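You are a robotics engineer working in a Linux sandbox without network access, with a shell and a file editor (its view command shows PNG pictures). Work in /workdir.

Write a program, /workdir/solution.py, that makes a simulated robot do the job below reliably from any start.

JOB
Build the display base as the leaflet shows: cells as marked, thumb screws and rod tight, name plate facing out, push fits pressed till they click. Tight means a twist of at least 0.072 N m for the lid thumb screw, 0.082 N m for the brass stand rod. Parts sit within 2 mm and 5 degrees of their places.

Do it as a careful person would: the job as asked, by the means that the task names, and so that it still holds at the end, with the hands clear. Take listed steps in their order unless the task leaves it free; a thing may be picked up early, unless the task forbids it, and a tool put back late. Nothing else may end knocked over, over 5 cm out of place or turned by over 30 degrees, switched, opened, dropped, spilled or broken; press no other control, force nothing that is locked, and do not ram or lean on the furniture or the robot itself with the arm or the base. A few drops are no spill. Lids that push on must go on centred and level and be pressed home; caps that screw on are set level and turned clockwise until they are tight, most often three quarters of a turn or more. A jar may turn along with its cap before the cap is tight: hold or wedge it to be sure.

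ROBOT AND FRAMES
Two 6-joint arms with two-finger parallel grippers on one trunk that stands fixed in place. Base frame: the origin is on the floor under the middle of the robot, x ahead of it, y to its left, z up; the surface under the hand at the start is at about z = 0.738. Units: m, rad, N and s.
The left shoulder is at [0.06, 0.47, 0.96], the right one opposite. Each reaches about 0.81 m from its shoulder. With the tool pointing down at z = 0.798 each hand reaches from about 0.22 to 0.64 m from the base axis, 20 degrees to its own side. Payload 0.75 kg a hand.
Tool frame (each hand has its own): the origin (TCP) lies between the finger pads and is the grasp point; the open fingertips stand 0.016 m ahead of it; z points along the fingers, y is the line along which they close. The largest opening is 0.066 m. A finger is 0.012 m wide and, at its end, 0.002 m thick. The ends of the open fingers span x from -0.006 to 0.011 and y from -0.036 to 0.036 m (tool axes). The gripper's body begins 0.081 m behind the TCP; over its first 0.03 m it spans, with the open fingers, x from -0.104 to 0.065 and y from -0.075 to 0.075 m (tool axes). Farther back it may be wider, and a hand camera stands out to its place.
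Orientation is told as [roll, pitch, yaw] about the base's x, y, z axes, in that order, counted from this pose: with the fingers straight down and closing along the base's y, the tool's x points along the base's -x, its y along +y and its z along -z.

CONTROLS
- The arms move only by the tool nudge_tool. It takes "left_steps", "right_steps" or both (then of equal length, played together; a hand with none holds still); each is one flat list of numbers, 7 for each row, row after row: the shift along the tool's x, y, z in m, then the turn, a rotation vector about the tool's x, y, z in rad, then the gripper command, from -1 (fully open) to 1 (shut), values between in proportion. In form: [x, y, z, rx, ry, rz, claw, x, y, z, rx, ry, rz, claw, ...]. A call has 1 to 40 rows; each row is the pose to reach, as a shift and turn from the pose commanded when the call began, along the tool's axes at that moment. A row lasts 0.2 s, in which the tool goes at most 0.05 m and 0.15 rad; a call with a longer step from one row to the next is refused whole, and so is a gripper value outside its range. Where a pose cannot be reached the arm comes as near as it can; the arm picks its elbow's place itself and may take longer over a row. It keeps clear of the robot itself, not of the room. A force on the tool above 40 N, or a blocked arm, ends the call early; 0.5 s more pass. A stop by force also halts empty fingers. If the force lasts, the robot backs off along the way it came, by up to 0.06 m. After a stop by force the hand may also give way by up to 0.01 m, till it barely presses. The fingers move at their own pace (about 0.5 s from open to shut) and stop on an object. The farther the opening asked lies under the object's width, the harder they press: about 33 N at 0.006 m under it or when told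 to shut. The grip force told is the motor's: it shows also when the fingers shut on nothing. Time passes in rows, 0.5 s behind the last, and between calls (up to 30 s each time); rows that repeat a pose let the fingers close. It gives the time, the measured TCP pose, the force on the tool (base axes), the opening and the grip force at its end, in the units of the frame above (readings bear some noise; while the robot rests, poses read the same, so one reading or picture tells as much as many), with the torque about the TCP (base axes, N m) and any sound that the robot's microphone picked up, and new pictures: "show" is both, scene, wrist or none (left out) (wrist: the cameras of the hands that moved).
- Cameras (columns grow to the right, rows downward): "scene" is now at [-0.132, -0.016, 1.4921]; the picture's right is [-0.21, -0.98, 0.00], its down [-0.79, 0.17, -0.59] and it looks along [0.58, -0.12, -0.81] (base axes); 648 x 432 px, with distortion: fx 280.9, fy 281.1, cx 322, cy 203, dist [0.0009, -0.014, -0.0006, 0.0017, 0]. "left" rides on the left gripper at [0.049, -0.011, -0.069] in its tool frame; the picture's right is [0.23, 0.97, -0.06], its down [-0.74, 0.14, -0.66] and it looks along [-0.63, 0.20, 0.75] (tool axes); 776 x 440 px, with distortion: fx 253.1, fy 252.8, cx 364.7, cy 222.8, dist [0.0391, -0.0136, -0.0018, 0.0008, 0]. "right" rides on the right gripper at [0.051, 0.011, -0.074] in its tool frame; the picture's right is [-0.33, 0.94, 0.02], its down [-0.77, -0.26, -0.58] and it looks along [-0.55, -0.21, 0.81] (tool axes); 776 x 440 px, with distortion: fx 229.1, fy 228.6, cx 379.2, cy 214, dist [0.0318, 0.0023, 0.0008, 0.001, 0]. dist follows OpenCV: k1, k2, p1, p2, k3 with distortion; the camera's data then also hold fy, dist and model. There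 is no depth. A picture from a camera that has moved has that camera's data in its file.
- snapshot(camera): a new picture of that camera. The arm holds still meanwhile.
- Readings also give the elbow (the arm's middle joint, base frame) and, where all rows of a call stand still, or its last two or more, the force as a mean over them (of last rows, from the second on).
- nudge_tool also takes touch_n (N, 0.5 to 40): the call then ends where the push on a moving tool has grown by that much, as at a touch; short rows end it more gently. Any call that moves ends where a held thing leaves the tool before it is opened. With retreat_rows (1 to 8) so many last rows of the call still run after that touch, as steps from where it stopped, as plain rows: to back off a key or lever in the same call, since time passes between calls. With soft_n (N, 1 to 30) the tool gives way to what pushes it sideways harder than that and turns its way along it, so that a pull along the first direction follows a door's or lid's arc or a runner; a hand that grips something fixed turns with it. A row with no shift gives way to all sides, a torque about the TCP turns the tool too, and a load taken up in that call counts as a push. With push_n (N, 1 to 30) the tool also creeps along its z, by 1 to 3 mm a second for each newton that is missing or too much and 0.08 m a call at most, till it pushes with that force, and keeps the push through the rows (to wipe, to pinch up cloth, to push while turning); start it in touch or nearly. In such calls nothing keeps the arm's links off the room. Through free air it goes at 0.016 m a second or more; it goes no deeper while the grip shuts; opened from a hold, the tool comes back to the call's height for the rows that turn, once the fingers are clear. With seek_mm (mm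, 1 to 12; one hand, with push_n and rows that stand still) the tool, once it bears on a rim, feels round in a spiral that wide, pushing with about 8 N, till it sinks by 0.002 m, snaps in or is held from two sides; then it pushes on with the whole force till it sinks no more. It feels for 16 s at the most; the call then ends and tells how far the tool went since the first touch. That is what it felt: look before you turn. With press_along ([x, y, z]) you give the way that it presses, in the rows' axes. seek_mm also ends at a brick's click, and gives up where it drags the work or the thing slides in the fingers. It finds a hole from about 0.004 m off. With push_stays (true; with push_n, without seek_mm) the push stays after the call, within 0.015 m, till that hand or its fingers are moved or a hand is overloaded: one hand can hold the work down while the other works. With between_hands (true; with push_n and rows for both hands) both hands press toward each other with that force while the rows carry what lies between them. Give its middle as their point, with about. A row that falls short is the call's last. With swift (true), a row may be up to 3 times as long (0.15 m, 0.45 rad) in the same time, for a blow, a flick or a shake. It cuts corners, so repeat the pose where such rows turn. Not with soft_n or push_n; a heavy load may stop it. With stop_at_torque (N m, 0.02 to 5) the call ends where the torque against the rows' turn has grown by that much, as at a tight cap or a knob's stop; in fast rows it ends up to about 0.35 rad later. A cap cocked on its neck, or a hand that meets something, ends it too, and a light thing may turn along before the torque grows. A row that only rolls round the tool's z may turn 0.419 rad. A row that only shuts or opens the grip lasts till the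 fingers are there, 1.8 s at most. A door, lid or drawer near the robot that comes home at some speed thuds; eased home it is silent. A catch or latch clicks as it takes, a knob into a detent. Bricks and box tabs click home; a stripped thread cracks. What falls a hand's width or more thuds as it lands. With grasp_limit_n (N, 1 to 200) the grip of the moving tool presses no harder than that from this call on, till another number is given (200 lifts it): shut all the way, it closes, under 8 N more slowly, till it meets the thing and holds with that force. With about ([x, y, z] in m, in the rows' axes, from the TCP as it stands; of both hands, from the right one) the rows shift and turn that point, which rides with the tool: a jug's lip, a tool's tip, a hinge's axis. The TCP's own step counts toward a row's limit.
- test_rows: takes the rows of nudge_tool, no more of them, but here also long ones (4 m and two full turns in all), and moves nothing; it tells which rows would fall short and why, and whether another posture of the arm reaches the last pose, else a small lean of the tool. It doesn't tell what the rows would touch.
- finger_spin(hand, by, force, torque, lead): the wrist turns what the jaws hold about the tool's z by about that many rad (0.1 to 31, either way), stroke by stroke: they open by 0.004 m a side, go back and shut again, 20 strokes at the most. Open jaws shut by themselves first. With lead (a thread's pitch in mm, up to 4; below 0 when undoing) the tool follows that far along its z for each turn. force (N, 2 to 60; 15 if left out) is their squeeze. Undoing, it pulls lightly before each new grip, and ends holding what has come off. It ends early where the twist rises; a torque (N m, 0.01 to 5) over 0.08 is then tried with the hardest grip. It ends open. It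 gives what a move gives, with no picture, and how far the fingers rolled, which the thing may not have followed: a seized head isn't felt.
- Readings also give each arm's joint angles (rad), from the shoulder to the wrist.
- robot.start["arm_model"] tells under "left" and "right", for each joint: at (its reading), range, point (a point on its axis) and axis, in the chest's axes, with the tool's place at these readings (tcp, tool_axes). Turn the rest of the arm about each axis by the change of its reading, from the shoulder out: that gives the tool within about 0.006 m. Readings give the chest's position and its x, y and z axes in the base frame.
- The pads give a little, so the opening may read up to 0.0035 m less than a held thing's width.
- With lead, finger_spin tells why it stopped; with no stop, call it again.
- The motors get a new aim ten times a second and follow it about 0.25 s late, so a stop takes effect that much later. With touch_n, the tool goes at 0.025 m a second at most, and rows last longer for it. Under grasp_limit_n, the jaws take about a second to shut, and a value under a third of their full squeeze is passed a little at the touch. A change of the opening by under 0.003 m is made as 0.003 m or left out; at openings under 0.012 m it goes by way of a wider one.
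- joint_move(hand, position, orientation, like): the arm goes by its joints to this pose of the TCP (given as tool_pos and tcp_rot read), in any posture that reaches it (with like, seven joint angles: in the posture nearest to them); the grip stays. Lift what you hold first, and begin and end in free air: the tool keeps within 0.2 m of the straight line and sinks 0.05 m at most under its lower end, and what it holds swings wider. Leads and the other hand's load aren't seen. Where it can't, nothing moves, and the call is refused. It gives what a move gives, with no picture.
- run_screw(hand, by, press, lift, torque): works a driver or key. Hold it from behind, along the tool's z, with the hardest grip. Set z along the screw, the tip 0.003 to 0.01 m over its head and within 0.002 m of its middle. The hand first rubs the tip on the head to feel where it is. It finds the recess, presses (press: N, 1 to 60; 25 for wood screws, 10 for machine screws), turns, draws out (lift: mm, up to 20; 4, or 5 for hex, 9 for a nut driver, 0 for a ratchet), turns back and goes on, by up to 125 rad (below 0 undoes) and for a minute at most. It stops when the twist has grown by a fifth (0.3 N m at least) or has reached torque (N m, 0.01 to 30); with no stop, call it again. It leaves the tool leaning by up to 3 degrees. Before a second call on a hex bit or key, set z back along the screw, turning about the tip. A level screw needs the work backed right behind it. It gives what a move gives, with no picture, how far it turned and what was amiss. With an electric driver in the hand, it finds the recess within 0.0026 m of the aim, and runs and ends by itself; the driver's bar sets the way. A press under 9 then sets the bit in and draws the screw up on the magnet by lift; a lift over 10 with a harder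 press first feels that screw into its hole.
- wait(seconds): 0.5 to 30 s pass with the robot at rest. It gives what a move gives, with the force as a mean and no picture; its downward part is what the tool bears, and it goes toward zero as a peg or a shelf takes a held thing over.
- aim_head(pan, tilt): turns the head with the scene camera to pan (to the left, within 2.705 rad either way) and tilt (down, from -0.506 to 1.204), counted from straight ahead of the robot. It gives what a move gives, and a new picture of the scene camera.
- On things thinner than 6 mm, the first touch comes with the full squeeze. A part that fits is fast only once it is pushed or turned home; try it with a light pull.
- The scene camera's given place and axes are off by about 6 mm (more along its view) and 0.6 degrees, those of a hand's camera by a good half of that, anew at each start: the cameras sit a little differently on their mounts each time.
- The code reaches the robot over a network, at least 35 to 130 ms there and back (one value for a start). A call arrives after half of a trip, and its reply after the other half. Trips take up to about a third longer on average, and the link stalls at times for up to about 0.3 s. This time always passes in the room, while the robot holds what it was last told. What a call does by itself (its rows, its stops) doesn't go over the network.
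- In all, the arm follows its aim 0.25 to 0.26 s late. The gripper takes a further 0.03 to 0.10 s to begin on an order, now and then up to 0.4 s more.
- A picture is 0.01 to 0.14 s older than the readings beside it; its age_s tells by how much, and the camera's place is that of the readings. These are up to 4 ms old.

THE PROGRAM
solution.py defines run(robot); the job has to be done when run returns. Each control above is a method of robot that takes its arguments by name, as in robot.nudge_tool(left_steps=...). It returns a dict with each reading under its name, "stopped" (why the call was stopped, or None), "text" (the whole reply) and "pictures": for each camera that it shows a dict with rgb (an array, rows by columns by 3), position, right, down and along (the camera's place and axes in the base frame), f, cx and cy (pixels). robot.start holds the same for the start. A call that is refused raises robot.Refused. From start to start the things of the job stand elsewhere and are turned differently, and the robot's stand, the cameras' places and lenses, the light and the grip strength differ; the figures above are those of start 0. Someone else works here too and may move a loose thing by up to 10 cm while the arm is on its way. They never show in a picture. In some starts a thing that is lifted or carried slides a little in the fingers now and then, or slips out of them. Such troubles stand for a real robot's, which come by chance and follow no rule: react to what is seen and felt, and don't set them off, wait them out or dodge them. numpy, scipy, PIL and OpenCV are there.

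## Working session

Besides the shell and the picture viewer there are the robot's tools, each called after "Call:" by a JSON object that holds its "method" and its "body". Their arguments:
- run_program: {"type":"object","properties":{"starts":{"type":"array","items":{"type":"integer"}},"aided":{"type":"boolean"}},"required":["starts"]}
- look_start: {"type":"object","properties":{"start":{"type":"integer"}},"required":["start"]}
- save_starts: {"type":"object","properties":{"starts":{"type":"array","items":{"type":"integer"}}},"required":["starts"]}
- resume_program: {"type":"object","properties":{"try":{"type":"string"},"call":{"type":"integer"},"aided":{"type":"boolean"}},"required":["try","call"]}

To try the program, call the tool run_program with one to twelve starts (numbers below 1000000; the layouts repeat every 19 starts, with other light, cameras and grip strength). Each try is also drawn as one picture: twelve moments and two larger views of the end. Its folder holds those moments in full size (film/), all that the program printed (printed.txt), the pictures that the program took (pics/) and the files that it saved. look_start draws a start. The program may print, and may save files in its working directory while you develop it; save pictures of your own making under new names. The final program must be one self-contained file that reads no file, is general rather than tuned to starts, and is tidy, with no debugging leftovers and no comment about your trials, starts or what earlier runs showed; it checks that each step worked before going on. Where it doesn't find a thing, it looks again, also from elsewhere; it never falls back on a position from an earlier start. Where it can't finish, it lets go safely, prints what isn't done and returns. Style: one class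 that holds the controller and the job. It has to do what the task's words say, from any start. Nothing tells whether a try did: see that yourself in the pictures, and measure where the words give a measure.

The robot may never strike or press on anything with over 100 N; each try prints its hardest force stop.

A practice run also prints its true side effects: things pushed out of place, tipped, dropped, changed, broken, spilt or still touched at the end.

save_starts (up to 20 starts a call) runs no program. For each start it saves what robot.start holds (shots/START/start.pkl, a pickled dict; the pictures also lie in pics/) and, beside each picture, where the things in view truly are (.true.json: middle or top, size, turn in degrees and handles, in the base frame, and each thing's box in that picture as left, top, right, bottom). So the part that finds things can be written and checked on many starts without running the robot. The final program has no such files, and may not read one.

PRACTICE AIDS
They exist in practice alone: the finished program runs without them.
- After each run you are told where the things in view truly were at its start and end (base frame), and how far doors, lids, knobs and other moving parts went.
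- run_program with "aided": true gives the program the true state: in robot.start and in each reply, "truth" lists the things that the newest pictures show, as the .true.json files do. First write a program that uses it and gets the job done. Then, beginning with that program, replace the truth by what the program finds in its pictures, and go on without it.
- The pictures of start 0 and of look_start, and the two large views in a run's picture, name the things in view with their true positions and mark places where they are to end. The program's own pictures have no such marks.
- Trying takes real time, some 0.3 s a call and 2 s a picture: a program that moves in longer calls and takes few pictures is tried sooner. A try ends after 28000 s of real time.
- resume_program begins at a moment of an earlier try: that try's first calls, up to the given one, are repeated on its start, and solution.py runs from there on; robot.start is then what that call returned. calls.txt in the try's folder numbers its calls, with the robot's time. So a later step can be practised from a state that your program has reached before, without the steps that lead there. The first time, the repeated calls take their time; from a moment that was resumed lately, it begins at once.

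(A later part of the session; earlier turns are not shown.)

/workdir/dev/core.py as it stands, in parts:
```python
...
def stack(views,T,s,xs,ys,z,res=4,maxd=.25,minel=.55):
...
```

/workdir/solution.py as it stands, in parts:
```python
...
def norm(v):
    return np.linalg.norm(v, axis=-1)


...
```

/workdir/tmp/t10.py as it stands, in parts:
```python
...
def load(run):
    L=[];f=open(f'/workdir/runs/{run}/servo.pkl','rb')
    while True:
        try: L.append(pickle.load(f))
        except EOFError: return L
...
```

```bash
cd /workdir && ls runs/050_start144/pics | head -20; ls runs/050_start144/pics | wc -l; cat dev/pics.py; grep -n -i "flasher" src/*.py | cut -c1-200; cat runs/050_start144/pics/$(ls runs/050_start144/pics | grep json | sed -n 30p)
```

```text
000_left.json
000_left.png
000_right.json
000_right.png
000_scene.json
000_scene.png
003_scene.json
003_scene.png
006_right.json
006_right.png
009_right.json
009_right.png
011_right.json
011_right.png
014_right.json
014_right.png
017_right.json
017_right.png
020_right.json
020_right.png
366
"""pics.py RUN from to [cols] : the program's own pictures, small"""
import sys,glob,cv2,os,numpy as np
sys.path.insert(0,'/workdir');from mont import mont
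ims=[]
for f in sorted(glob.glob(f'/workdir/runs/{sys.argv[1]}/pics/*.png'),key=lambda f:int(os.path.basename(f).split('_')[0])):
    n=int(os.path.basename(f).split('_')[0])
    if int(sys.argv[2])<=n<=int(sys.argv[3]):
        im=cv2.imread(f)[:260,230:540][::-1,::-1].copy();cv2.putText(im,os.path.basename(f)[:-4],(3,13),0,.45,(0,255,255),1);ims.append(im)
mont(ims,'/workdir/tmp/a.png',int(sys.argv[4]) if len(sys.argv)>4 else 5,rot=False);print(len(ims))
src/c_models.py:86:    "flasher": [block("red", (-13, 13), (-7, 7), (0, 9.9)), block("black", (-6, 6), (-3, 3), (9.9, 10.6))],
src/c_models.py:106:                "rod": (["brass"], (6, 50, 80)), "cell": (["blue", "copper"], (7, 14)), "flasher": (["red"], (6, 13)),
src/c_models.py:113:SYMMETRY = {**dict.fromkeys(PART_SHAPES, ROUND), "board": 1, "flasher": 2, "lid": 1, "plate": 1}
src/c_models.py:118:    "flasher": [((0, 0, 5), (0,), 14, (3.5, 2, 0.5)), ((0, 0, 5), (90,), 26, (3.5, 2, 0.5))],
src/c_models.py:131:    "flasher": [((x, 0, 6), (0,), 14, (3, 1, -0.5)) for x in (0, -6, 6, -11, 11)],
src/c_models.py:144:    "flasher": [((0, 0, 10.6), range(0, 180, 30), 0, (0,))],
src/c_models.py:157:    ("cell", 8.7, 7.6, 6.5, 9), ("board", 6, 7.6, 3.5, 27), ("flasher", 5.5, 6.5, 2, 27), ("lid", 16.5, 6.5, 2, 6),
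src/c_models.py:172:    ("flasher", "board", pose(p=(-3, 18, 3.3))),
src/c_models.py:186:         "flasher": [UPRIGHT, rx(math.pi / 2), ON_HEAD], "plate": [UPRIGHT, rx(-math.pi / 2), rx(math.pi / 2)],
{"position": [0.4281, 0.0041, 0.8883], "right": [0.951, -0.2951, 0.0921], "down": [-0.292, -0.7595, 0.5813], "along": [-0.1016, -0.5797, -0.8085], "f": 238.1, "cx": 399.1, "cy": 213.3, "fy": 237.7, "dist": [0.0073, -0.0032, 0.0006, -0.0012, 0], "model": "radial", "age_s": 0.044}
```

```bash
cd /workdir && cat src/c_models.py
```

```text
# ---------------------------------------------------------------- the kit, in mm before its scale
# The kit's frame: origin under the box's middle, x to the right, y away from the robot, z up.

BAYS = (-28, 0, 28)
TABLE_LEVEL = -9
RACK_HOLES = ((150, -106.3), (150, -58.1))
ROD_STAND = (-345.1, 48.8)
PLATE_STAND = (245, -120)


def finger_shapes(side):
    """One finger in the tool's axes, with the inner edge of its tip at y = 0."""
    cuts = [(15.2, -0.9, 8.5, 0, 2), (-40.8, -22.3, 21.2, 5.6, 22), (-54, -27, 30, 7, 27), (-86, -21, 25, 10, 27)]
    shapes = []
    for front, back in zip(cuts, cuts[1:]):
        shape = block("finger", (0, 1), (0, 1), (0, 1), sharp=not shapes)
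        shape.corners = np.array([(cut[1 + i], side * cut[3 + j], cut[0])
                                  for i in (0, 1) for j in (0, 1) for cut in (back, front)], float)
        shapes.append(shape)
    return shapes


FINGERS = {side: solid(finger_shapes(side), 1) for side in (-1, 1)}
HAND_BODY = solid([block("finger", (-24, 24), (-75, 75), (-100, -73)), block("finger", (38, 70), (-40, 40), (-100, -64)),
                   block("finger", (-104, 45), (-30, 30), (-140, -92)), block("finger", (-35, 35), (-35, 35), (-230, -100))], 1)
TIP = np.array([3.8, 0, 16.2]) * MM


def fingers_at(T, width):
    return [(model, T @ pose(p=(0, side * width / 2, 0))) for side, model in FINGERS.items()]


def hand_at(T, width):
    """All of a hand that can touch; the pads stand a millimetre beyond the fingers that are seen."""
    return fingers_at(T @ pose(p=MM * UP), width) + [(HAND_BODY, T)]


def slotted(stuff, x, y, length, width, zs):
    """A block with a slot for the name plate."""
    return [block("black", span(x, 63), span(y, 3.8), paint(zs[1])),
            *(block(stuff, span(x, length), (y + k * 1.9, y + k * width / 2), zs) for k in (-1, 1)),
            *(block(stuff, (x + k * 31.5, x + k * length / 2), span(y, 3.8), zs) for k in (-1, 1))]


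def box_shapes():
    shapes = [block("pine", (-95, 95), (-60, 60), (0, 8), sharp=False),
              block("brass", (-7, 7), (-7, 7), (8, 29)), drum("black", 0, 0, 3, paint(29)),
              block("holder", (-71, -13), (-42, 42), (8, 12))]
    for k in (-1, 1):
        shapes += [block("pine", (-95, 95), (55 * k, 60 * k), (0, 34)),
                   block("pine", (90 * k, 95 * k), (-55, 55), (0, 34)),
                   block("pine", (74 * k, 90 * k), (-8, 8), (8, 29)), drum("black", 82 * k, 0, 2.45, paint(29)),
                   block("pine", (80 * k, 90 * k), (45, 55), (8, 29)),
                   block("pine", (80 * k, 90 * k), (-55, -45), (8, 29)),
                   drum("white", 41 - 19 * k, 32 * k, 3, (8, 14)),
                   drum("grey", 41 + 19 * k, 32 * k, 4.5, (8, 14)),
                   drum("grey", 41 + 19 * k, 32 * k, 2, (14, 20), sharp=False)]
    for y in BAYS:
        shapes += [block("unknown", (-16.2, -13.2), span(y, 12), (12, 20.7)),
                   block("unknown", (-70.8, -67.8), span(y, 12), (12, 20.7)),
                   block("holder", (-45, -39), span(y - 8.7, 2.4), (12, 17), sharp=False),
                   block("holder", (-45, -39), span(y + 8.7, 2.4), (12, 17), sharp=False)]
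    return shapes


def mat_shapes():
    shapes = [block("mat", (-400, 400), (-170, 130), (TABLE_LEVEL, 0)),
              block("table", (-600, 600), (-220, 400), (-60, TABLE_LEVEL), sharp=False),
              block("beech", (138, 162), (-120.3, -44.1), (0, 14)),
              *slotted("beech", *PLATE_STAND, 72, 12, (0, 8.3)),
              block("beech", span(ROD_STAND[0], 30), span(ROD_STAND[1], 30), (0, 26.7))]
    shapes += [drum("black", x, y, 2.65, paint(14)) for x, y in RACK_HOLES]
    shapes += [block("beech", (-210, -181.3), span(y + k * 7.2, 3.8), (0, 2.4)) for y in (-23.3, -69.2, -115) for k in (-1, 1)]
    shapes += [block("beech", (-320.4, -280.6), span(y, 6), (0, 8)) for y in (-102, -48.3)]
    return shapes


PART_SHAPES = {
    "cell": [drum("blue", 0, 0, 6.93, (-24.5, 9.8)), drum("copper", 0, 0, 6.93, (9.8, 23.6)),
             drum("steel", 0, 0, 2.5, (23.8, 25), sharp=False)],
    "board": [block("green", (-26, 26), (-38, 38), (0, 2)),
              drum("unknown", -19, -32, 2.3, paint(2)), drum("unknown", 19, 32, 2.1, paint(2)),
              block("steel", (-3.9, 13.9), (-24.9, -7.1), (2, 12)), drum("steel", 5, -16, 2.6, (12, 32)),
              block("black", (-15, 9), (12, 24), (2, 3.3)), block("brass", (-10, 4), (17, 19), (3.3, 8.9)),
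              block("black", (14, 22), (-2, 8), (2, 3.4)), drum("black", -17, -10, 2.9, (2, 8.6))],
    "flasher": [block("red", (-13, 13), (-7, 7), (0, 9.9)), block("black", (-6, 6), (-3, 3), (9.9, 10.6))],
    "lid": [block("walnut", (-89.6, 89.6), (-54.6, 54.6), (0, 5)),
            drum("brass", 0, 0, 12.9, (5, 17.9)), drum("black", 0, 0, 3.1, paint(17.9)),
            drum("black", -52, 32, 3.6, (5, 13)), drum("black", 52, 32, 3.6, (5, 13)),
            drum("unknown", -82, 0, 2.5, paint(5)), drum("unknown", 82, 0, 2.5, paint(5)),
            drum("unknown", 46, -16, 4, paint(5)),
            *slotted("walnut", -37, -40, 70, 10, (5, 13))],
    "screw": [drum("brass", 0, 0, 2.4, (0, 12)), drum("brass", 0, 0, 5, (12, 16)), drum("brass", 0, 0, 8, (16, 23.5)),
              drum("brass", 0, 0, 7, (23.5, 24))],
    "lamp": [drum("chrome", 0, 0, 9, (0, 17), sharp=False), drum("steel", 0, 0, 9, paint(17)),
             drum("white", 0, 0, 6.6, (17, 18), sharp=False), drum("white", 0, 0, 4.5, (18, 20), sharp=False)],
    "cap": [drum("black", 0, 0, 10, (0, 14)), drum("grey", 0, 0, 7.1, (14, 15.2))],
    "plate": [block("brass", (-31, 31), (-1.5, 1.5), (0, 24))],
    "rod": [drum("brass", 0, 0, 2.5, (0, 24.6)), drum("brass", 0, 0, 5.9, (24.6, 124.5)),
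            drum("brass", 0, 0, 3.6, (124.5, 133.6))],
    "mount": [drum("grey", 0, 0, 10.3, (0, 16)), drum("grey", 0, 0, 16, (16, 19)), drum("brass", 0, 0, 2.9, (19, 26.5))],
}
COUNTS = {**dict.fromkeys(PART_SHAPES, 1), "cell": 3, "screw": 2, "lamp": 2}
# By which colours a loose part is first noticed, and at which heights they show.
MAIN_COLOURS = {"lid": (["walnut"], (5, 12)), "board": (["green"], (3, 11)), "mount": (["grey"], (12, 19)),
                "rod": (["brass"], (6, 50, 80)), "cell": (["blue", "copper"], (7, 14)), "flasher": (["red"], (6, 13)),
                "cap": (["black", "grey"], (5, 13)), "lamp": (["white"], (10, 17, 22)), "screw": (["brass"], (8, 15)),
                "plate": (["brass"], (3, 10, 18))}
# Parts whose outline hardly tells which way they lie.
STUBBY = ("lamp", "cap", "mount")
# In how many turns about its z axis a part looks and fits the same.
ROUND = 24
SYMMETRY = {**dict.fromkeys(PART_SHAPES, ROUND), "board": 1, "flasher": 2, "lid": 1, "plate": 1}
# Where a part is gripped: the point, the closing directions about z (degrees), its width, how far the tips pass it.
GRIPS = {
    "cell": [((0, 0, z), (0,), 14, (4.5, 3)) for z in (-11, 11, 0)],
    "board": [((5, -16, 7), (0, 90, 180, 270), 17.8, (3.5, 2, 0.5))],
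    "flasher": [((0, 0, 5), (0,), 14, (3.5, 2, 0.5)), ((0, 0, 5), (90,), 26, (3.5, 2, 0.5))],
    "lid": [((0, 0, 11.5), range(0, 360, 15), 25.8, (5, 3, 1.5))],
    "screw": [((0, 0, 20), (0,), 15.8, (5, 3.5))],
    "lamp": [((0, 0, 10), (0,), 18, (6, 3.5))],
    "cap": [((0, 0, 8), (0,), 20, (5, 3))],
    "plate": [((x, 0, 18), (0, 180), 3, (6.5, 4)) for x in (0, -14, 14)],
    "rod": [((0, 0, z), (0,), 11.8, (9, 3.5)) for z in (50, 65, 85, 110)],
    "mount": [((0, 0, 17.5), (0,), 32, (6, 3.5))],
}
# Further grips, only good for getting a part out of a cramped place; numbers at the end roll the grip about x (degrees).
SPARE_GRIPS = {
    "cell": [((0, 0, z), (0,), 14, (3, 1.5)) for z in (-5, 5, -17, 17, -22, 21)],
    "board": [((5, -16, 22), range(0, 360, 30), 5.2, (6, 2))],
    "flasher": [((x, 0, 6), (0,), 14, (3, 1, -0.5)) for x in (0, -6, 6, -11, 11)],
    "screw": [((0, 0, z), (0,), width, (3, 1.5)) for z, width in ((17, 15.8), (23, 15.8), (4, 4.6))],
    "lamp": [((0, 0, 13), (0,), 18, (3, 1))],
    "cap": [((0, 0, 11), (0,), 20, (3, 1))],
    "plate": [*(((x, 0, 12), (0, 180), 24, (-2.5,), 90, -90) for x in (0, -14, 14)),
              *(((x, 0, 18), (0, 180), 3, (4, 0)) for x in (-26, 26)), ((0, 0, 12), (90, 270), 62, (-2.5, -3.5, -4.5))],
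    "rod": [((0, 0, z), (0,), 11.8, (4, 2)) for z in (45, 70)],
    "mount": [((0, 0, 23), (0,), 5.8, (3, 1.5)), ((0, 0, 7), (0,), 20.6, (4, 2))],
}
# Where the fingertips press a part home, in the same form.
PRESSES = {
    "cell": [((-6.9, 0, 0), (0,), 4, (0,))],
    "board": [((5, -16, 32), range(0, 360, 30), 0, (0,))],
    "flasher": [((0, 0, 10.6), range(0, 180, 30), 0, (0,))],
    "lamp": [((0, 0, 17), (0,), 13.5, (0,))],
    "cap": [((0, 0, 15.2), (0,), 4, (0,))],
    "mount": [((0, 0, 19), (0,), 12, (0,))],
}
# Between which pitches of the hand (degrees) its camera hardly sees where a part's tip is, and how much that weighs.
BLIND_PITCHES = {"screw": (0, 65, 1.5), "rod": (5, 180, 0.8)}
# At which heights a threaded part can be turned, its width there and the most turns that it may take.
THREADS = {"screw": Record(heights=(21.5,), width=15.8, turns=9), "rod": Record(heights=(108, 85, 62), width=11.8, turns=14)}
# How a part goes in: how far above its place it first touches, below which heights it may be pressed and has found its way,
# and how hard it is pressed while it is still held (N).
FITS = {kind: Record(rim=rim * MM, started=started * MM, inside=inside * MM, force=force)
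        for kind, rim, started, inside, force in (
    ("cell", 8.7, 7.6, 6.5, 9), ("board", 6, 7.6, 3.5, 27), ("flasher", 5.5, 6.5, 2, 27), ("lid", 16.5, 6.5, 2, 6),
    ("screw", 12.3, 9, 9, 0), ("lamp", 7.9, 7.6, 6.3, 11), ("cap", 10, 7.6, 7, 13), ("plate", 7.7, 3.3, 2.5, 11),
    ("rod", 24, 14, 14, 0), ("mount", 8.8, 7.6, 6.3, 15))}
# How a close fit is dragged in: the height at which its lower edge touches, how far it leans (degrees),
# from where to where it is dragged, and in which of its own directions that can be done.
DRAGS = {kind: Record(level=level * MM, lean=lean * DEG, start=start * MM, end=end * MM, ways=unit(np.array(ways)))
         for kind, level, lean, start, end, ways in (
    ("lid", 8.3, 2, -1.5, 5, ((3, 5), (-3, 5), (3, -5), (-3, -5))),
    ("screw", 12.5, 8, -2.5, 1, ((-1, 0), (1, 0), (-1, 0), (0, 1), (0, -1))),
    ("plate", 10.2, 4, -2, 3, ((1, 0), (-1, 0))),
    ("rod", 24.6, 8, -2.5, 1, ((1, 0), (0, 1), (1, 0), (0, -1), (-1, 0))))}
# The leaflet's steps: the part, what it goes on and its place there.
STEPS = [Record(kind=kind, support=support, place=place) for kind, support, place in (
    *(("cell", "box", pose(ry(math.pi / 2), (-42, y, 19))) for y in BAYS),
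    ("board", "box", pose(p=(41, 0, 14))),
    ("flasher", "board", pose(p=(-3, 18, 3.3))),
    ("lid", "box", pose(p=(0, 0, 29))),
    *(("screw", "lid", pose(p=(x, 0, -7.5))) for x in (82, -82)),
    *(("lamp", "lid", pose(p=(x, 32, 5))) for x in (-52, 52)),
    ("cap", "board", pose(p=(5, -16, 22))),
    ("plate", "lid", pose(p=(-37, -40, 5))),
    ("rod", "lid", pose(p=(0, 0, -6.7))),
    ("mount", "rod", pose(p=(0, 0, 124.5))))]
# The places on the mat that keep a tippy part upright.
STANDS = {"rod": Record(support="mat", place=pose(p=(*ROD_STAND, 2.4))),
          "plate": Record(support="mat", place=pose(p=(*PLATE_STAND, 0.3)))}
# The turns that lay a part on the faces on which it may be found, the usual one first, and on which it can be put down.
UPRIGHT, ON_SIDE, ON_HEAD = np.eye(3), ry(math.pi / 2), ry(math.pi)
FACES = {"cell": [ON_SIDE], "board": [UPRIGHT], "lid": [UPRIGHT], "rod": [UPRIGHT, ON_SIDE],
         "flasher": [UPRIGHT, rx(math.pi / 2), ON_HEAD], "plate": [UPRIGHT, rx(-math.pi / 2), rx(math.pi / 2)],
         "screw": [ON_SIDE, ry(70 * DEG), ON_HEAD, UPRIGHT], "lamp": [UPRIGHT, ON_SIDE],
         "cap": [UPRIGHT, ON_SIDE, ON_HEAD], "mount": [UPRIGHT, ry(70 * DEG), ry(150 * DEG)]}
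RESTS = {**FACES, "screw": FACES["screw"][1:3], "rod": [ON_SIDE]}


def rest_poses(kind, model, face, turns):
    """The poses of a part that rests on one face on the level 0, with its middle over the origin."""
    upright = abs(face[2, 2]) > 0.99
    T = pose(face, -face @ model.middle)
    T = shifted(T, -apply(T, model.frame)[:, 2].min() * UP)
    return [pose(rz(2 * math.pi * k / turns)) @ T for k in range(max(turns // SYMMETRY[kind], 1) if upright else turns)]
```

```bash
cd /workdir && cat > dev/inner.py <<'EOF'
"""inner.py : the empty box and the last clear picture of the open box, per run, rectified from above"""
import sys,glob,cv2,os,json,numpy as np
BOX={'049_start133':(.487,-.091,.763),'049_start134':(.481,-.118,.76),'049_start135':(.433,-.055,.76),'049_start136':(.439,-.173,.758),
'049_start137':(.43,-.178,.758),'049_start138':(.47,-.044,.768),'050_start139':(.455,-.188,.759),'050_start140':(.484,-.072,.757),
'050_start141':(.439,-.181,.769),'050_start142':(.404,-.031,.759),'050_start143':(.471,-.139,.765),'050_start144':(.437,-.09,.768),'050_start145':(.464,-.092,.77)}
def rect(f,c):
    j=json.load(open(f[:-4]+'.json'));im=cv2.imread(f)
    u,v=np.meshgrid(np.linspace(.125,-.125,320),np.linspace(.085,-.085,218))
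    P=np.stack([c[0]+v,c[1]+u,0*u+c[2]+.003],-1)-j['position']
    z=P@j['along'];x=P@j['right']/z;y=P@j['down']/z
    if z.min()<.02: return None,0
    r=x*x+y*y;k=1+j['dist'][0]*r+j['dist'][1]*r*r
    return cv2.remap(im,(j['f']*x*k+j['cx']).astype('f4'),(j['fy']*y*k+j['cy']).astype('f4'),cv2.INTER_CUBIC),z.mean()
out=[]
for run in [r for r in BOX if r[-3:] in sys.argv[1:]]:
    best=(-1,None,None);first=(-1,None,None)
    for f in sorted(glob.glob(f'runs/{run}/pics/*t.png'),key=lambda f:int(os.path.basename(f).split('_')[0])):
        n=int(os.path.basename(f).split('_')[0])
        im,d=rect(f,BOX[run])
        if im is None or d>.3: continue
        h=cv2.cvtColor(im,cv2.COLOR_BGR2HSV).astype(int)[30:-30,40:-40]
        blue=((h[...,0]>100)&(h[...,0]<130)&(h[...,1]>90)&(h[...,2]>45)).sum()
        red=(((h[...,0]<5)|(h[...,0]>172))&(h[...,1]>160)&(h[...,2]>70)).sum()
        green=((h[...,0]>50)&(h[...,0]<85)&(h[...,1]>110)&(h[...,2]>40)).sum()
        s=min(blue/1800,red/450,green/2500)
        if s>best[0]: best=(s,im,n)
        if n<40:
            t=(h[...,2]>25).mean()/d
            if (h[...,2]>25).mean()>.8 and t>first[0]: first=(t,im,n)
    for s,im,n in (first,best):
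        im=np.zeros((218,320,3),'u1') if im is None else (255*(im/255.)**.75).astype('u1')
        cv2.putText(im,f'{run[-3:]} call {n}',(3,13),0,.45,(0,0,255),1);out.append(im)
while len(out)%4: out.append(out[0]*0)
cv2.imwrite('tmp/inner_%s.png'%sys.argv[1],np.vstack([np.hstack(out[i:i+4]) for i in range(0,len(out),4)]))
EOF
export OMP_NUM_THREADS=1 OPENBLAS_NUM_THREADS=1; python dev/inner.py 133 134 135 136 137 138 & python dev/inner.py 139 140 141 142 143 144 145; wait
```

```text
(no output)
```

View /workdir/tmp/inner_133.png

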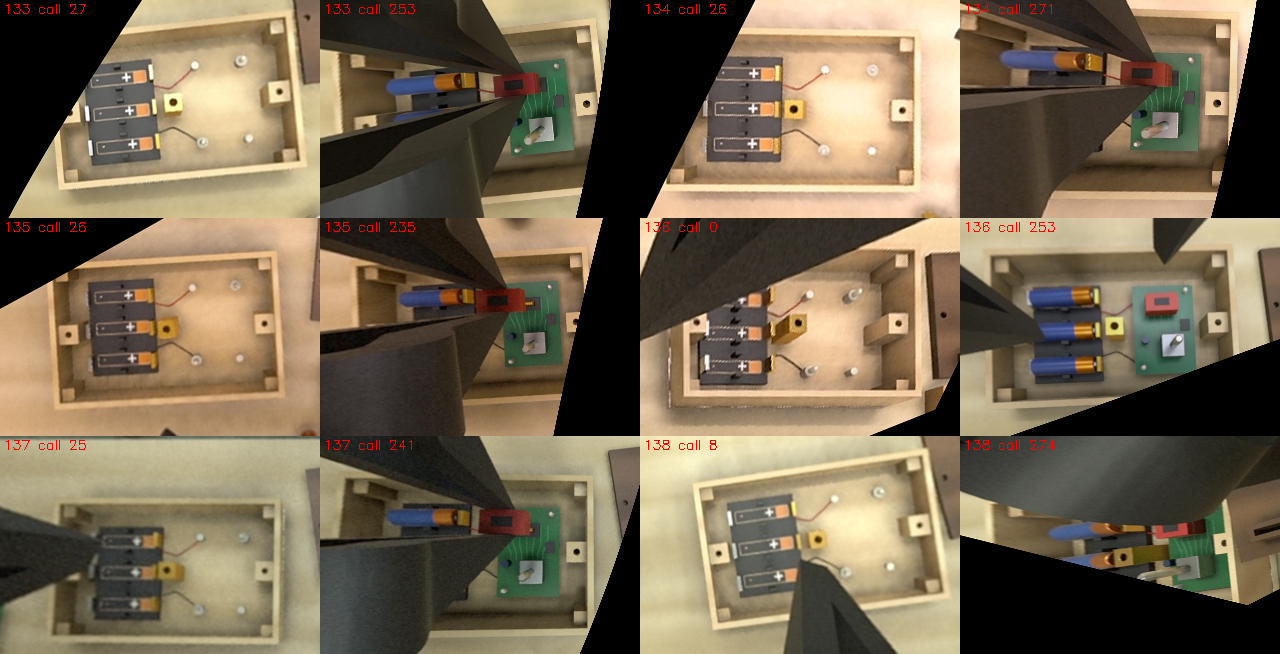

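View /workdir/tmp/inner_139.png

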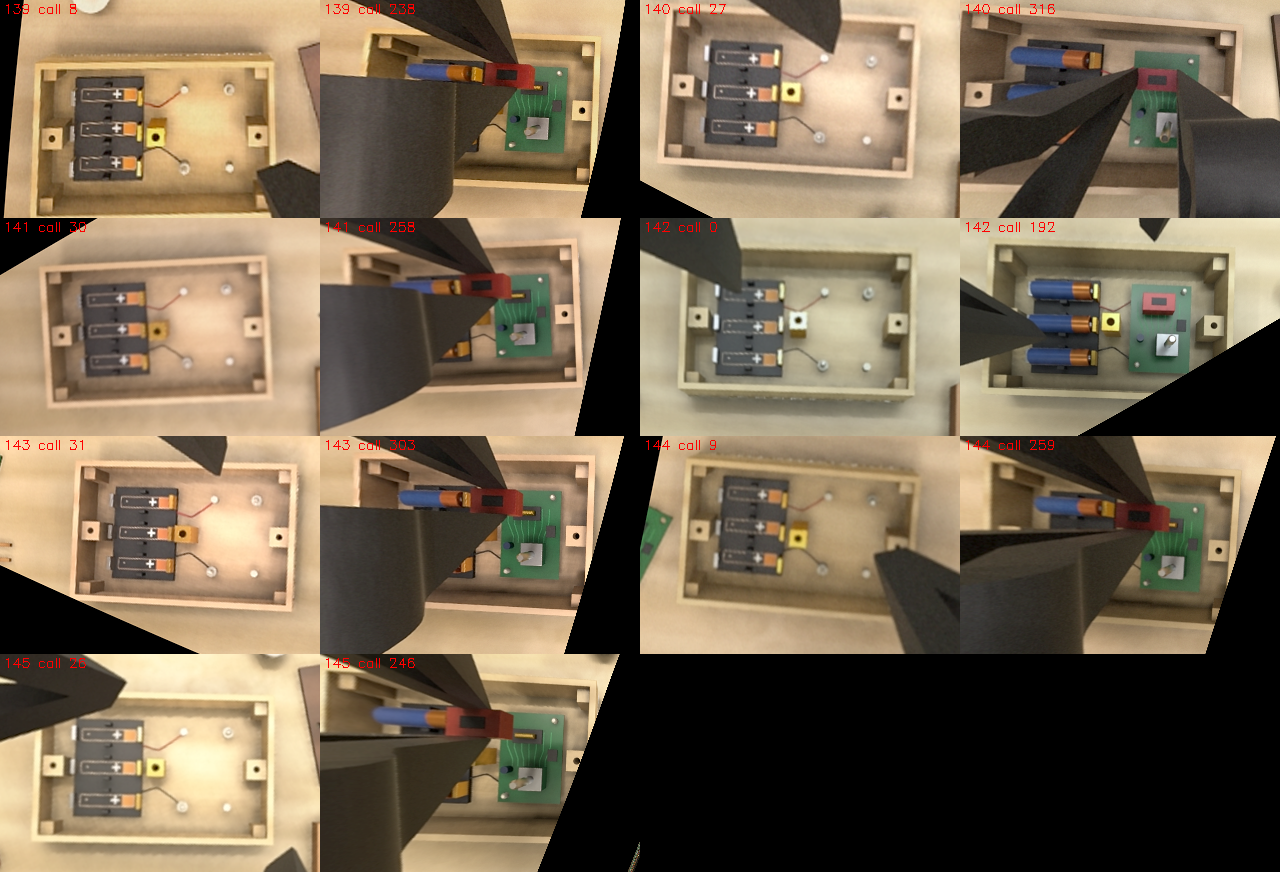

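```bash
cd /workdir && python - <<'EOF'
s=open('dev/inner.py').read()
s=s.replace("s=min(blue/1800,red/450,green/2500)","s=blue*(red>150)*(green>1200)")
s=s.replace("(h[...,1]>160)&(h[...,2]>70)","(h[...,1]>110)&(h[...,2]>70)").replace("(h[...,0]<85)&(h[...,1]>110)","(h[...,0]<90)&(h[...,1]>60)").replace("(h[...,0]<130)&(h[...,1]>90)","(h[...,0]<130)&(h[...,1]>80)")
s=s.replace("for s,im,n in (first,best):","for s,im,n in (best,):")
open('dev/inner.py','w').write(s)
EOF
export OMP_NUM_THREADS=1 OPENBLAS_NUM_THREADS=1; python dev/inner.py 133 134 135 136 137 138 139 140 141 142 143 144 145
```

```text
(no output)
```

View /workdir/tmp/inner_133.png

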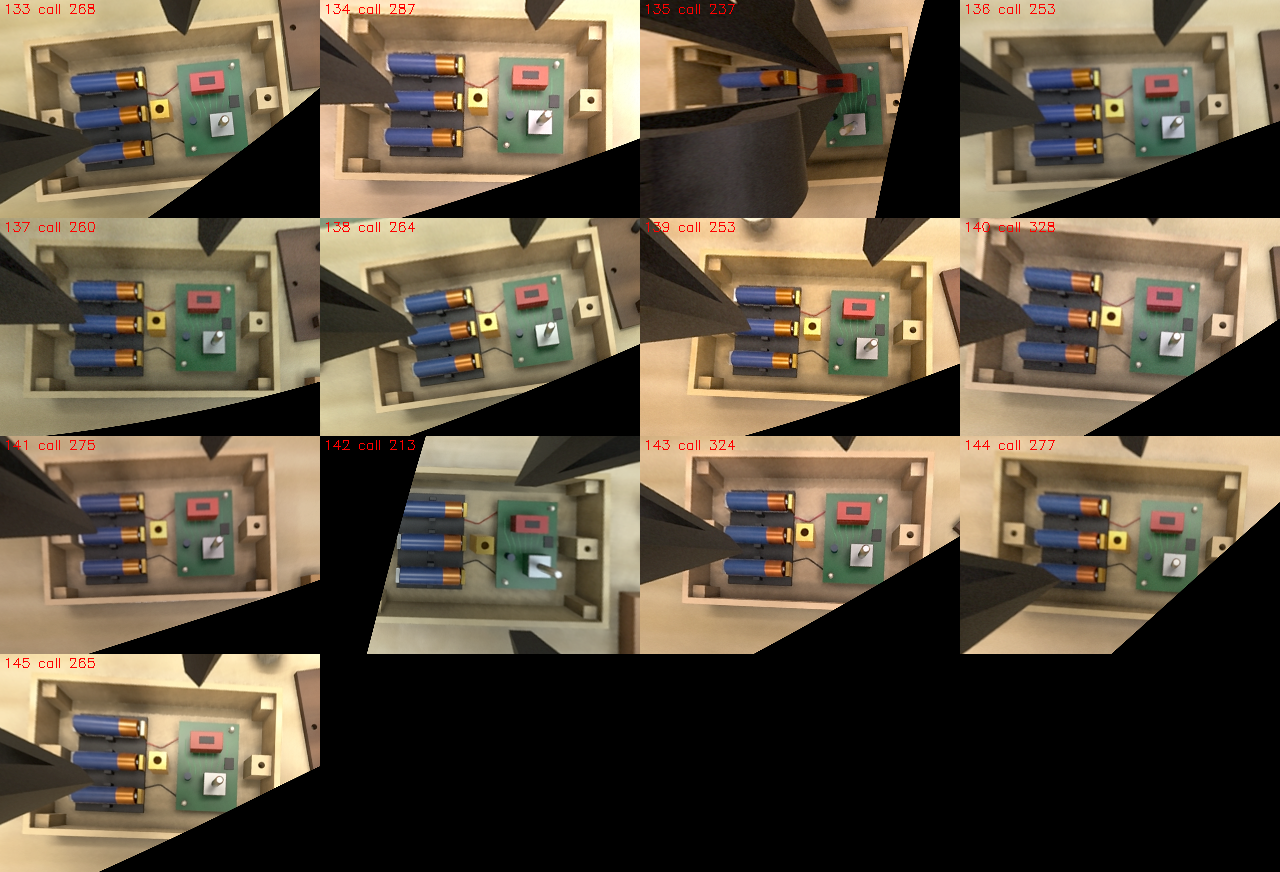

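```bash
cd /workdir && export OMP_NUM_THREADS=1 OPENBLAS_NUM_THREADS=1 && python - <<'EOF'
import numpy as np,glob,os,cv2
# lid(x,y,z,yaw), plate(x,y,z,yaw), screws, cap, lamps, rod, mount : from the end reports, mm
E={133:((486,-92,784,-84),(444,-59,792,-84),(494,-172,780),(479,-12,780),(475,-138,789),(512,-38,790),(522,-139,791),(486,-92,834),(486,-92,903)),
134:((479,-121,780,-85),(437,-88,788,-85),(486,-201,776),(471,-40,776),(467,-168,786),(506,-67,787),(515,-169,787),(479,-121,831),(479,-121,901)),
135:((431,-56,780,-88),(392,-22,787,-88),(434,-133,776),(428,21,776),(418,-100,785),(459,-6,786),(463,-104,786),(431,-56,828),(431,-56,895)),
136:((438,-174,778,-91),(401,-138,786,-91),(438,-252,774),(440,-96,774),(423,-217,783),(469,-125,784),(468,-224,785),(439,-174,826),(439,-174,895)),
137:((427,-181,778,-94),(390,-144,786,-94),(422,-259,775),(432,-103,775),(409,-224,784),(460,-134,786),(454,-233,785),(427,-181,827),(427,-181,896)),
138:((468,-43,788,-83),(425,-12,796,-83),(477,-122,784),(459,34,784),(458,-89,793),(493,10,794),(504,-89,795),(468,-44,837),(468,-44,906)),
139:((454,-190,779,-89),(417,-156,786,-89),(455,-265,775),(453,-114,775),(440,-232,784),(483,-141,786),(485,-237,785),(454,-190,826),(454,-190,892)),
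140:((476,-78,778,-90),(437,-42,785,-90),(475,-158,774),(477,2,774),(460,-123,783),(508,-27,784),(507,-129,784),(476,-78,827),(476,-78,898)),
141:((436,-184,788,-90),(399,-149,796,-90),(436,-260,785),(436,-107,785),(421,-226,793),(466,-135,795),(466,-232,795),(436,-183,836),(436,-183,903)),
142:((401,-33,778,-89),(363,1,786,-89),(402,-108,775),(400,44,775),(387,-75,783),(430,16,784),(431,-80,785),(401,-32,826),(401,-32,892)),
143:((469,-141,785,-87),(430,-108,792,-88),(473,-218,781),(466,-65,781),(456,-185,790),(497,-91,791),(501,-188,792),(469,-141,833),(469,-141,899)),
144:((434,-92,788,-94),(400,-54,795,-94),(429,-168,784),(440,-16,784),(416,-133,793),(467,-46,794),(460,-142,795),(434,-92,835),(434,-92,902)),
145:((459,-93,790,-90),(421,-58,798,-90),(459,-171,786),(460,-14,786),(444,-137,795),(490,-43,797),(490,-143,796),(460,-93,839),(460,-93,908))}
nom=np.array([(-37,-40,17),(82,0,4.5),(-82,0,4.5),(46,-16,14.6),(-52,32,15),(52,32,15),(0,0,60.1),(0,0,131.05)])-(0,0,8.95)
for s,(lid,*ps) in E.items():
    a=np.radians(lid[3]);R=np.array([[np.cos(a),-np.sin(a),0],[np.sin(a),np.cos(a),0],[0,0,1]])
    P=(np.array([p[:3] for p in ps])-lid[:3])@R
    k=(P*nom).sum()/(nom*nom).sum()
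    print(s,'scale %.3f'%k,'errors',np.round(np.linalg.norm(P-k*nom,axis=1),1),'plate yaw',ps[0][3]-lid[3])
src=open('dev/inner.py').read().split('out=[]')[0];exec(src)
ims=[]
for f in sorted(glob.glob('runs/049_start135/pics/*t.png')):
    n=int(os.path.basename(f).split('_')[0])
    if 238<n<262:
        im,_=rect(f,BOX['049_start135'])
        if im is not None: cv2.putText(im,str(n),(3,13),0,.45,(0,0,255),1);ims.append(im)
cv2.imwrite('tmp/inner_135b.png',np.hstack(ims[:4]))
EOF
cat src/*.py | diff - solution.py && diff solution.py runs/050_start145/solution.py && echo same; grep -n -E "open\(|np\.load|imread|imwrite|pickle|truth|^import|^from" solution.py; grep -n "#" solution.py | grep -v -- "-----" | grep -i -E "start|run |trial|tried|debug|todo"
```

```text
133 scale 0.977 errors [1.3 0.6 1.5 0.6 0.3 1.2 0.  0.3] plate yaw 0
134 scale 0.989 errors [0.6 0.9 1.  0.6 1.  1.1 0.4 0.3] plate yaw 0
135 scale 0.941 errors [0.8 0.4 0.4 0.7 0.5 0.4 0.2 0.1] plate yaw 0
136 scale 0.952 errors [0.6 1.4 0.7 1.2 0.4 1.3 1.2 1.3] plate yaw 0
137 scale 0.958 errors [1.6 1.4 1.4 0.7 2.5 1.2 0.  1. ] plate yaw 0
138 scale 0.962 errors [0.6 1.  1.5 0.5 0.7 1.4 1.  1.1] plate yaw 0
139 scale 0.923 errors [0.8 0.8 0.5 0.7 1.5 0.9 0.2 0.3] plate yaw 0
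140 scale 0.978 errors [0.9 1.1 1.1 0.6 0.7 0.3 1.  0.6] plate yaw 0
141 scale 0.936 errors [0.7 1.4 1.2 1.1 1.4 1.5 1.  1.2] plate yaw 0
142 scale 0.929 errors [0.6 1.7 1.4 1.  0.4 1.7 1.1 1.2] plate yaw 0
143 scale 0.935 errors [0.7 0.5 1.2 0.5 0.8 1.4 0.2 0.2] plate yaw -1
144 scale 0.929 errors [1.4 0.3 0.7 0.7 0.4 1.4 0.5 0.5] plate yaw 0
145 scale 0.961 errors [0.8 0.8 1.1 0.6 1.2 0.3 1.  1.2] plate yaw 0
same
6:import copy
7:import itertools
8:import math
9:import re
10:from types import SimpleNamespace as Record
12:import cv2
13:import numpy as np
14:from scipy import ndimage
15:from scipy.linalg import block_diag
16:from scipy.spatial.transform import Rotation
```

View /workdir/tmp/inner_135b.png

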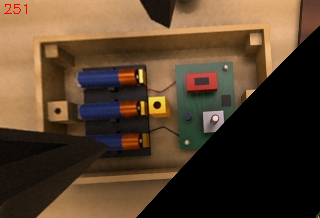

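```bash
cd /workdir && python - <<'EOF'
import numpy as np
from scipy.optimize import least_squares
P=np.array([(427,-181,778),(390,-144,786),(422,-259,775),(432,-103,775),(409,-224,784),(460,-134,786),(454,-233,785),(427,-181,827),(427,-181,896)],float)
nom=np.array([(0,0,8.95),(-37,-40,17),(82,0,4.5),(-82,0,4.5),(46,-16,14.6),(-52,32,15),(52,32,15),(0,0,60.1),(0,0,131.05)])-(0,0,8.95)
def res(v):
    a=np.radians(v[3]);R=np.array([[np.cos(a),-np.sin(a),0],[np.sin(a),np.cos(a),0],[0,0,1]])
    return (P-(v[:3]+v[4]*nom@R.T)).ravel()
# the lid's pose may lie anywhere within its rounding
r=least_squares(res,[427,-181,778,-94,.96],bounds=([426.5,-181.5,777.5,-94.5,.8],[427.5,-180.5,778.5,-93.5,1.1]))
print(np.round(r.x,2));print(np.round(res(r.x).reshape(-1,3),1));print(np.round(np.linalg.norm(res(r.x).reshape(-1,3),axis=1),1))
EOF
grep -n -A32 "def poke" src/q_seat.py; grep -n "click" src/*.py | cut -c1-170
```

```text
[ 426.77 -181.22  778.5   -93.53    0.96]
[[ 0.2  0.2 -0.5]
 [-0.8 -0.5 -0.2]
 [ 0.1  0.5  0.8]
 [ 0.4 -0.1  0.8]
 [ 0.2  0.2  0.1]
 [-0.4 -0.5  1.7]
 [-0.3 -0.3  0.7]
 [ 0.2  0.2 -0.4]
 [ 0.2  0.2  0.7]]
[0.6 0.9 0.9 0.9 0.3 1.8 0.8 0.5 0.8]
189:    def poke(self, part):
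190-        """Presses a part home with the fingertips; the board takes the push through its cap once that is on."""
191-        top = next((other for other in self.parts if (part.kind, other.kind) == ("board", "cap") and other.step), part)
192-        options, obstacles = [], self.scenery(top) + self.furniture
193-        fold, crown = SYMMETRY[top.kind], np.array(PRESSES[top.kind][0][0]) * top.model.unit * UP
194-
195-        def home():
196-            return self.goal(top.step) @ top.plan.twin
197-
198-        def above(height):
199-            return shifted(home(), apply(top.pose, crown) - apply(home(), crown) + height * UP)
200-
201-        for grasp, k, arm in itertools.product(self.grasps(PRESSES[top.kind]), range(fold), self.arms.values()):
202-            hold = self.grasp_pose(grasp, pose(rz(2 * math.pi * k / fold)), 0)
203-            T = home() @ hold
204-            on_top = apply(T, TIP)[2] > home()[2, 3]
205-            q = self.joints(arm, above(0.025) @ hold) if T[2, 2] < -0.6 and abs(T[2, 1]) < 0.15 and on_top else None
206-            if q is not None and q[2] > 0.55:
207-                corner = np.array([np.clip(-40 * T[2, 0], -4.5, 4.5), 0, 0]) * MM
208-                cost = 3 * self.strain(q, T) + (T[2, 2] > -0.999) + 0.1 * norm(q - arm.q) + 0.5 * arm.parked
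209-                options.append((cost, len(options), arm, hold @ pose(p=-corner), grasp.width))
210-        for _, _, arm, hold, width in sorted(options):
211-            if self.room(above(0) @ hold, width, obstacles) > 0:
212-                break
213-        else:
214-            raise Setback(f"no hand can press the {part.kind}")
215-        self.open_to(self.call_up(arm), 0.04)
216-        self.travel(arm, above(0.022) @ hold)
217-        self.observe(arm)
218-        self.open_to(arm, width)
219-        self.settle(arm, above(6 * MM) @ hold, TIP, 0.7 * MM, 3)
220-        self.slide(arm, above(-2 * MM) @ hold, 0.003, free=False)
221-        self.press_home(arm, part, shifted(home() @ hold, -6 * MM * UP), 28, 0.2 * (part.kind in ("lamp", "cap")))
src/m_motion.py:50:        """Notes which push fit has clicked home or come off again: that of the part in work, or else the one next to it."""
src/m_motion.py:52:        for sound in re.findall("snap|click|pop", heard):
src/q_seat.py:28:        """Whether no corner of a part at P is left on the rim of its seat; for a push fit, its click tells that."""
src/q_seat.py:105:        """Presses harder and harder, up to a force (N), till a part clicks; as it gives, the tool follows straight down to T.
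src/q_seat.py:225:            raise Setback(f"the {part.kind} does not click")
src/s_job.py:53:        """Puts a part into its seat, and sees that it has stayed there unless it clicked."""
src/s_job.py:95:        """Frees the hands and looks anew at the part in work; one that stubbornly won't click will be taken out again."""
```

View /workdir/runs/049_start137/film.png

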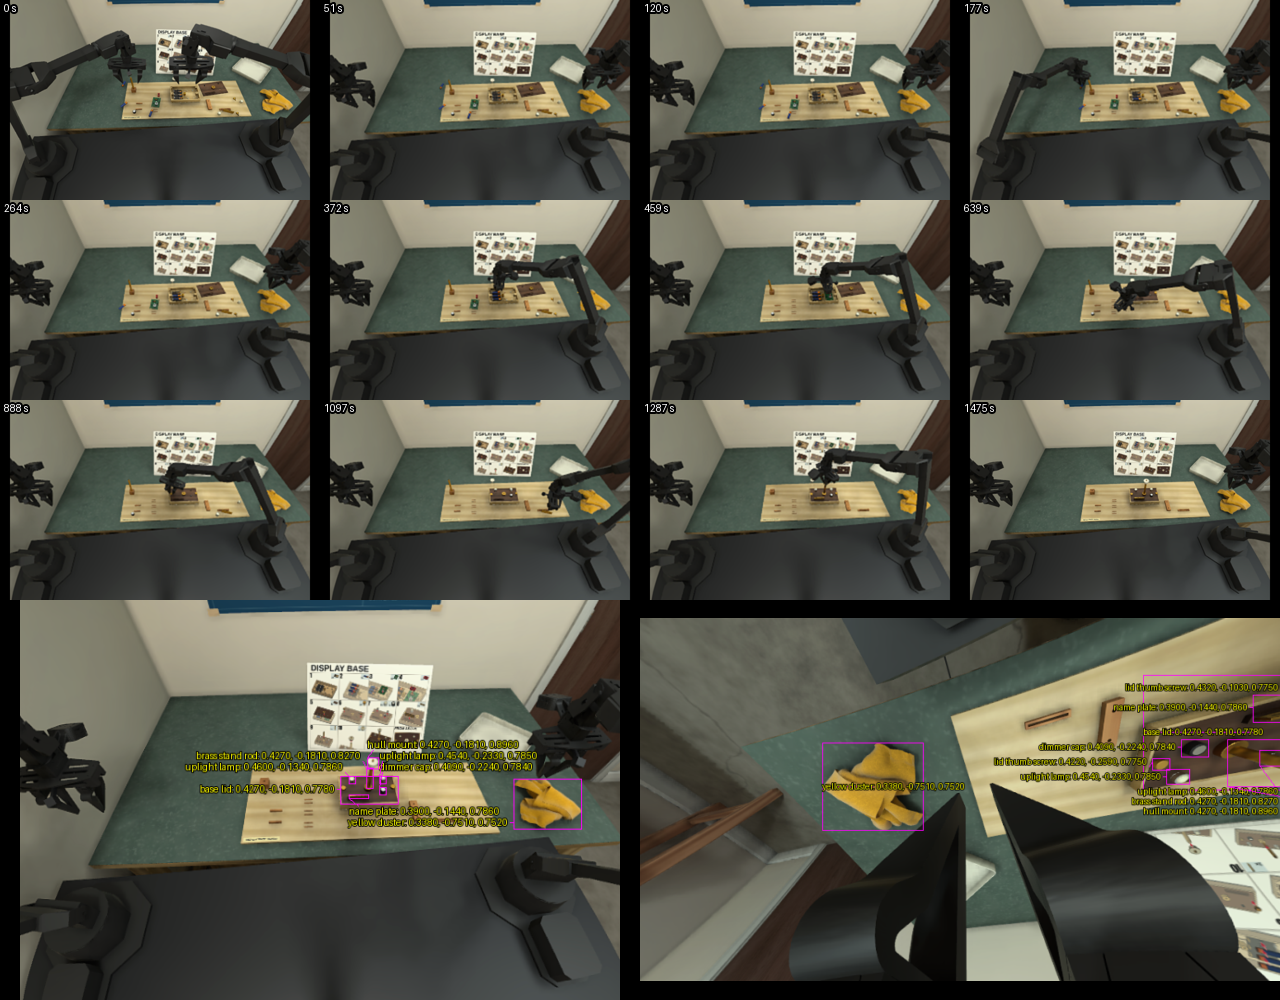

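```bash
cd /workdir && md5sum solution.py runs/049_*/solution.py runs/050_*/solution.py | cut -c1-32 | uniq -c; cat runs/049_*/printed.txt runs/050_*/printed.txt | sed -E 's/in row [0-9]+ \([a-z ]+\)//; s/the (left|right) arm/an arm/' | cut -c1-90 | sort | uniq -c
```

```text
     14 73378baa81b3f6aec3e3bcecc9701f8b
      3 Setback: an arm can't reach that far
      2 Setback: an arm was stopped : the force on the tool passed its limit at 40 N (the readings
      3 Setback: an arm was stopped : the held thing left the tool; the commanded pose is now the 
      2 Setback: no plate is found that a hand can take
      1 Setback: the cell is not where it was
      1 Setback: the fingers missed the plate
      1 Setback: the mount is not where it was
     13 The display base is built.
```

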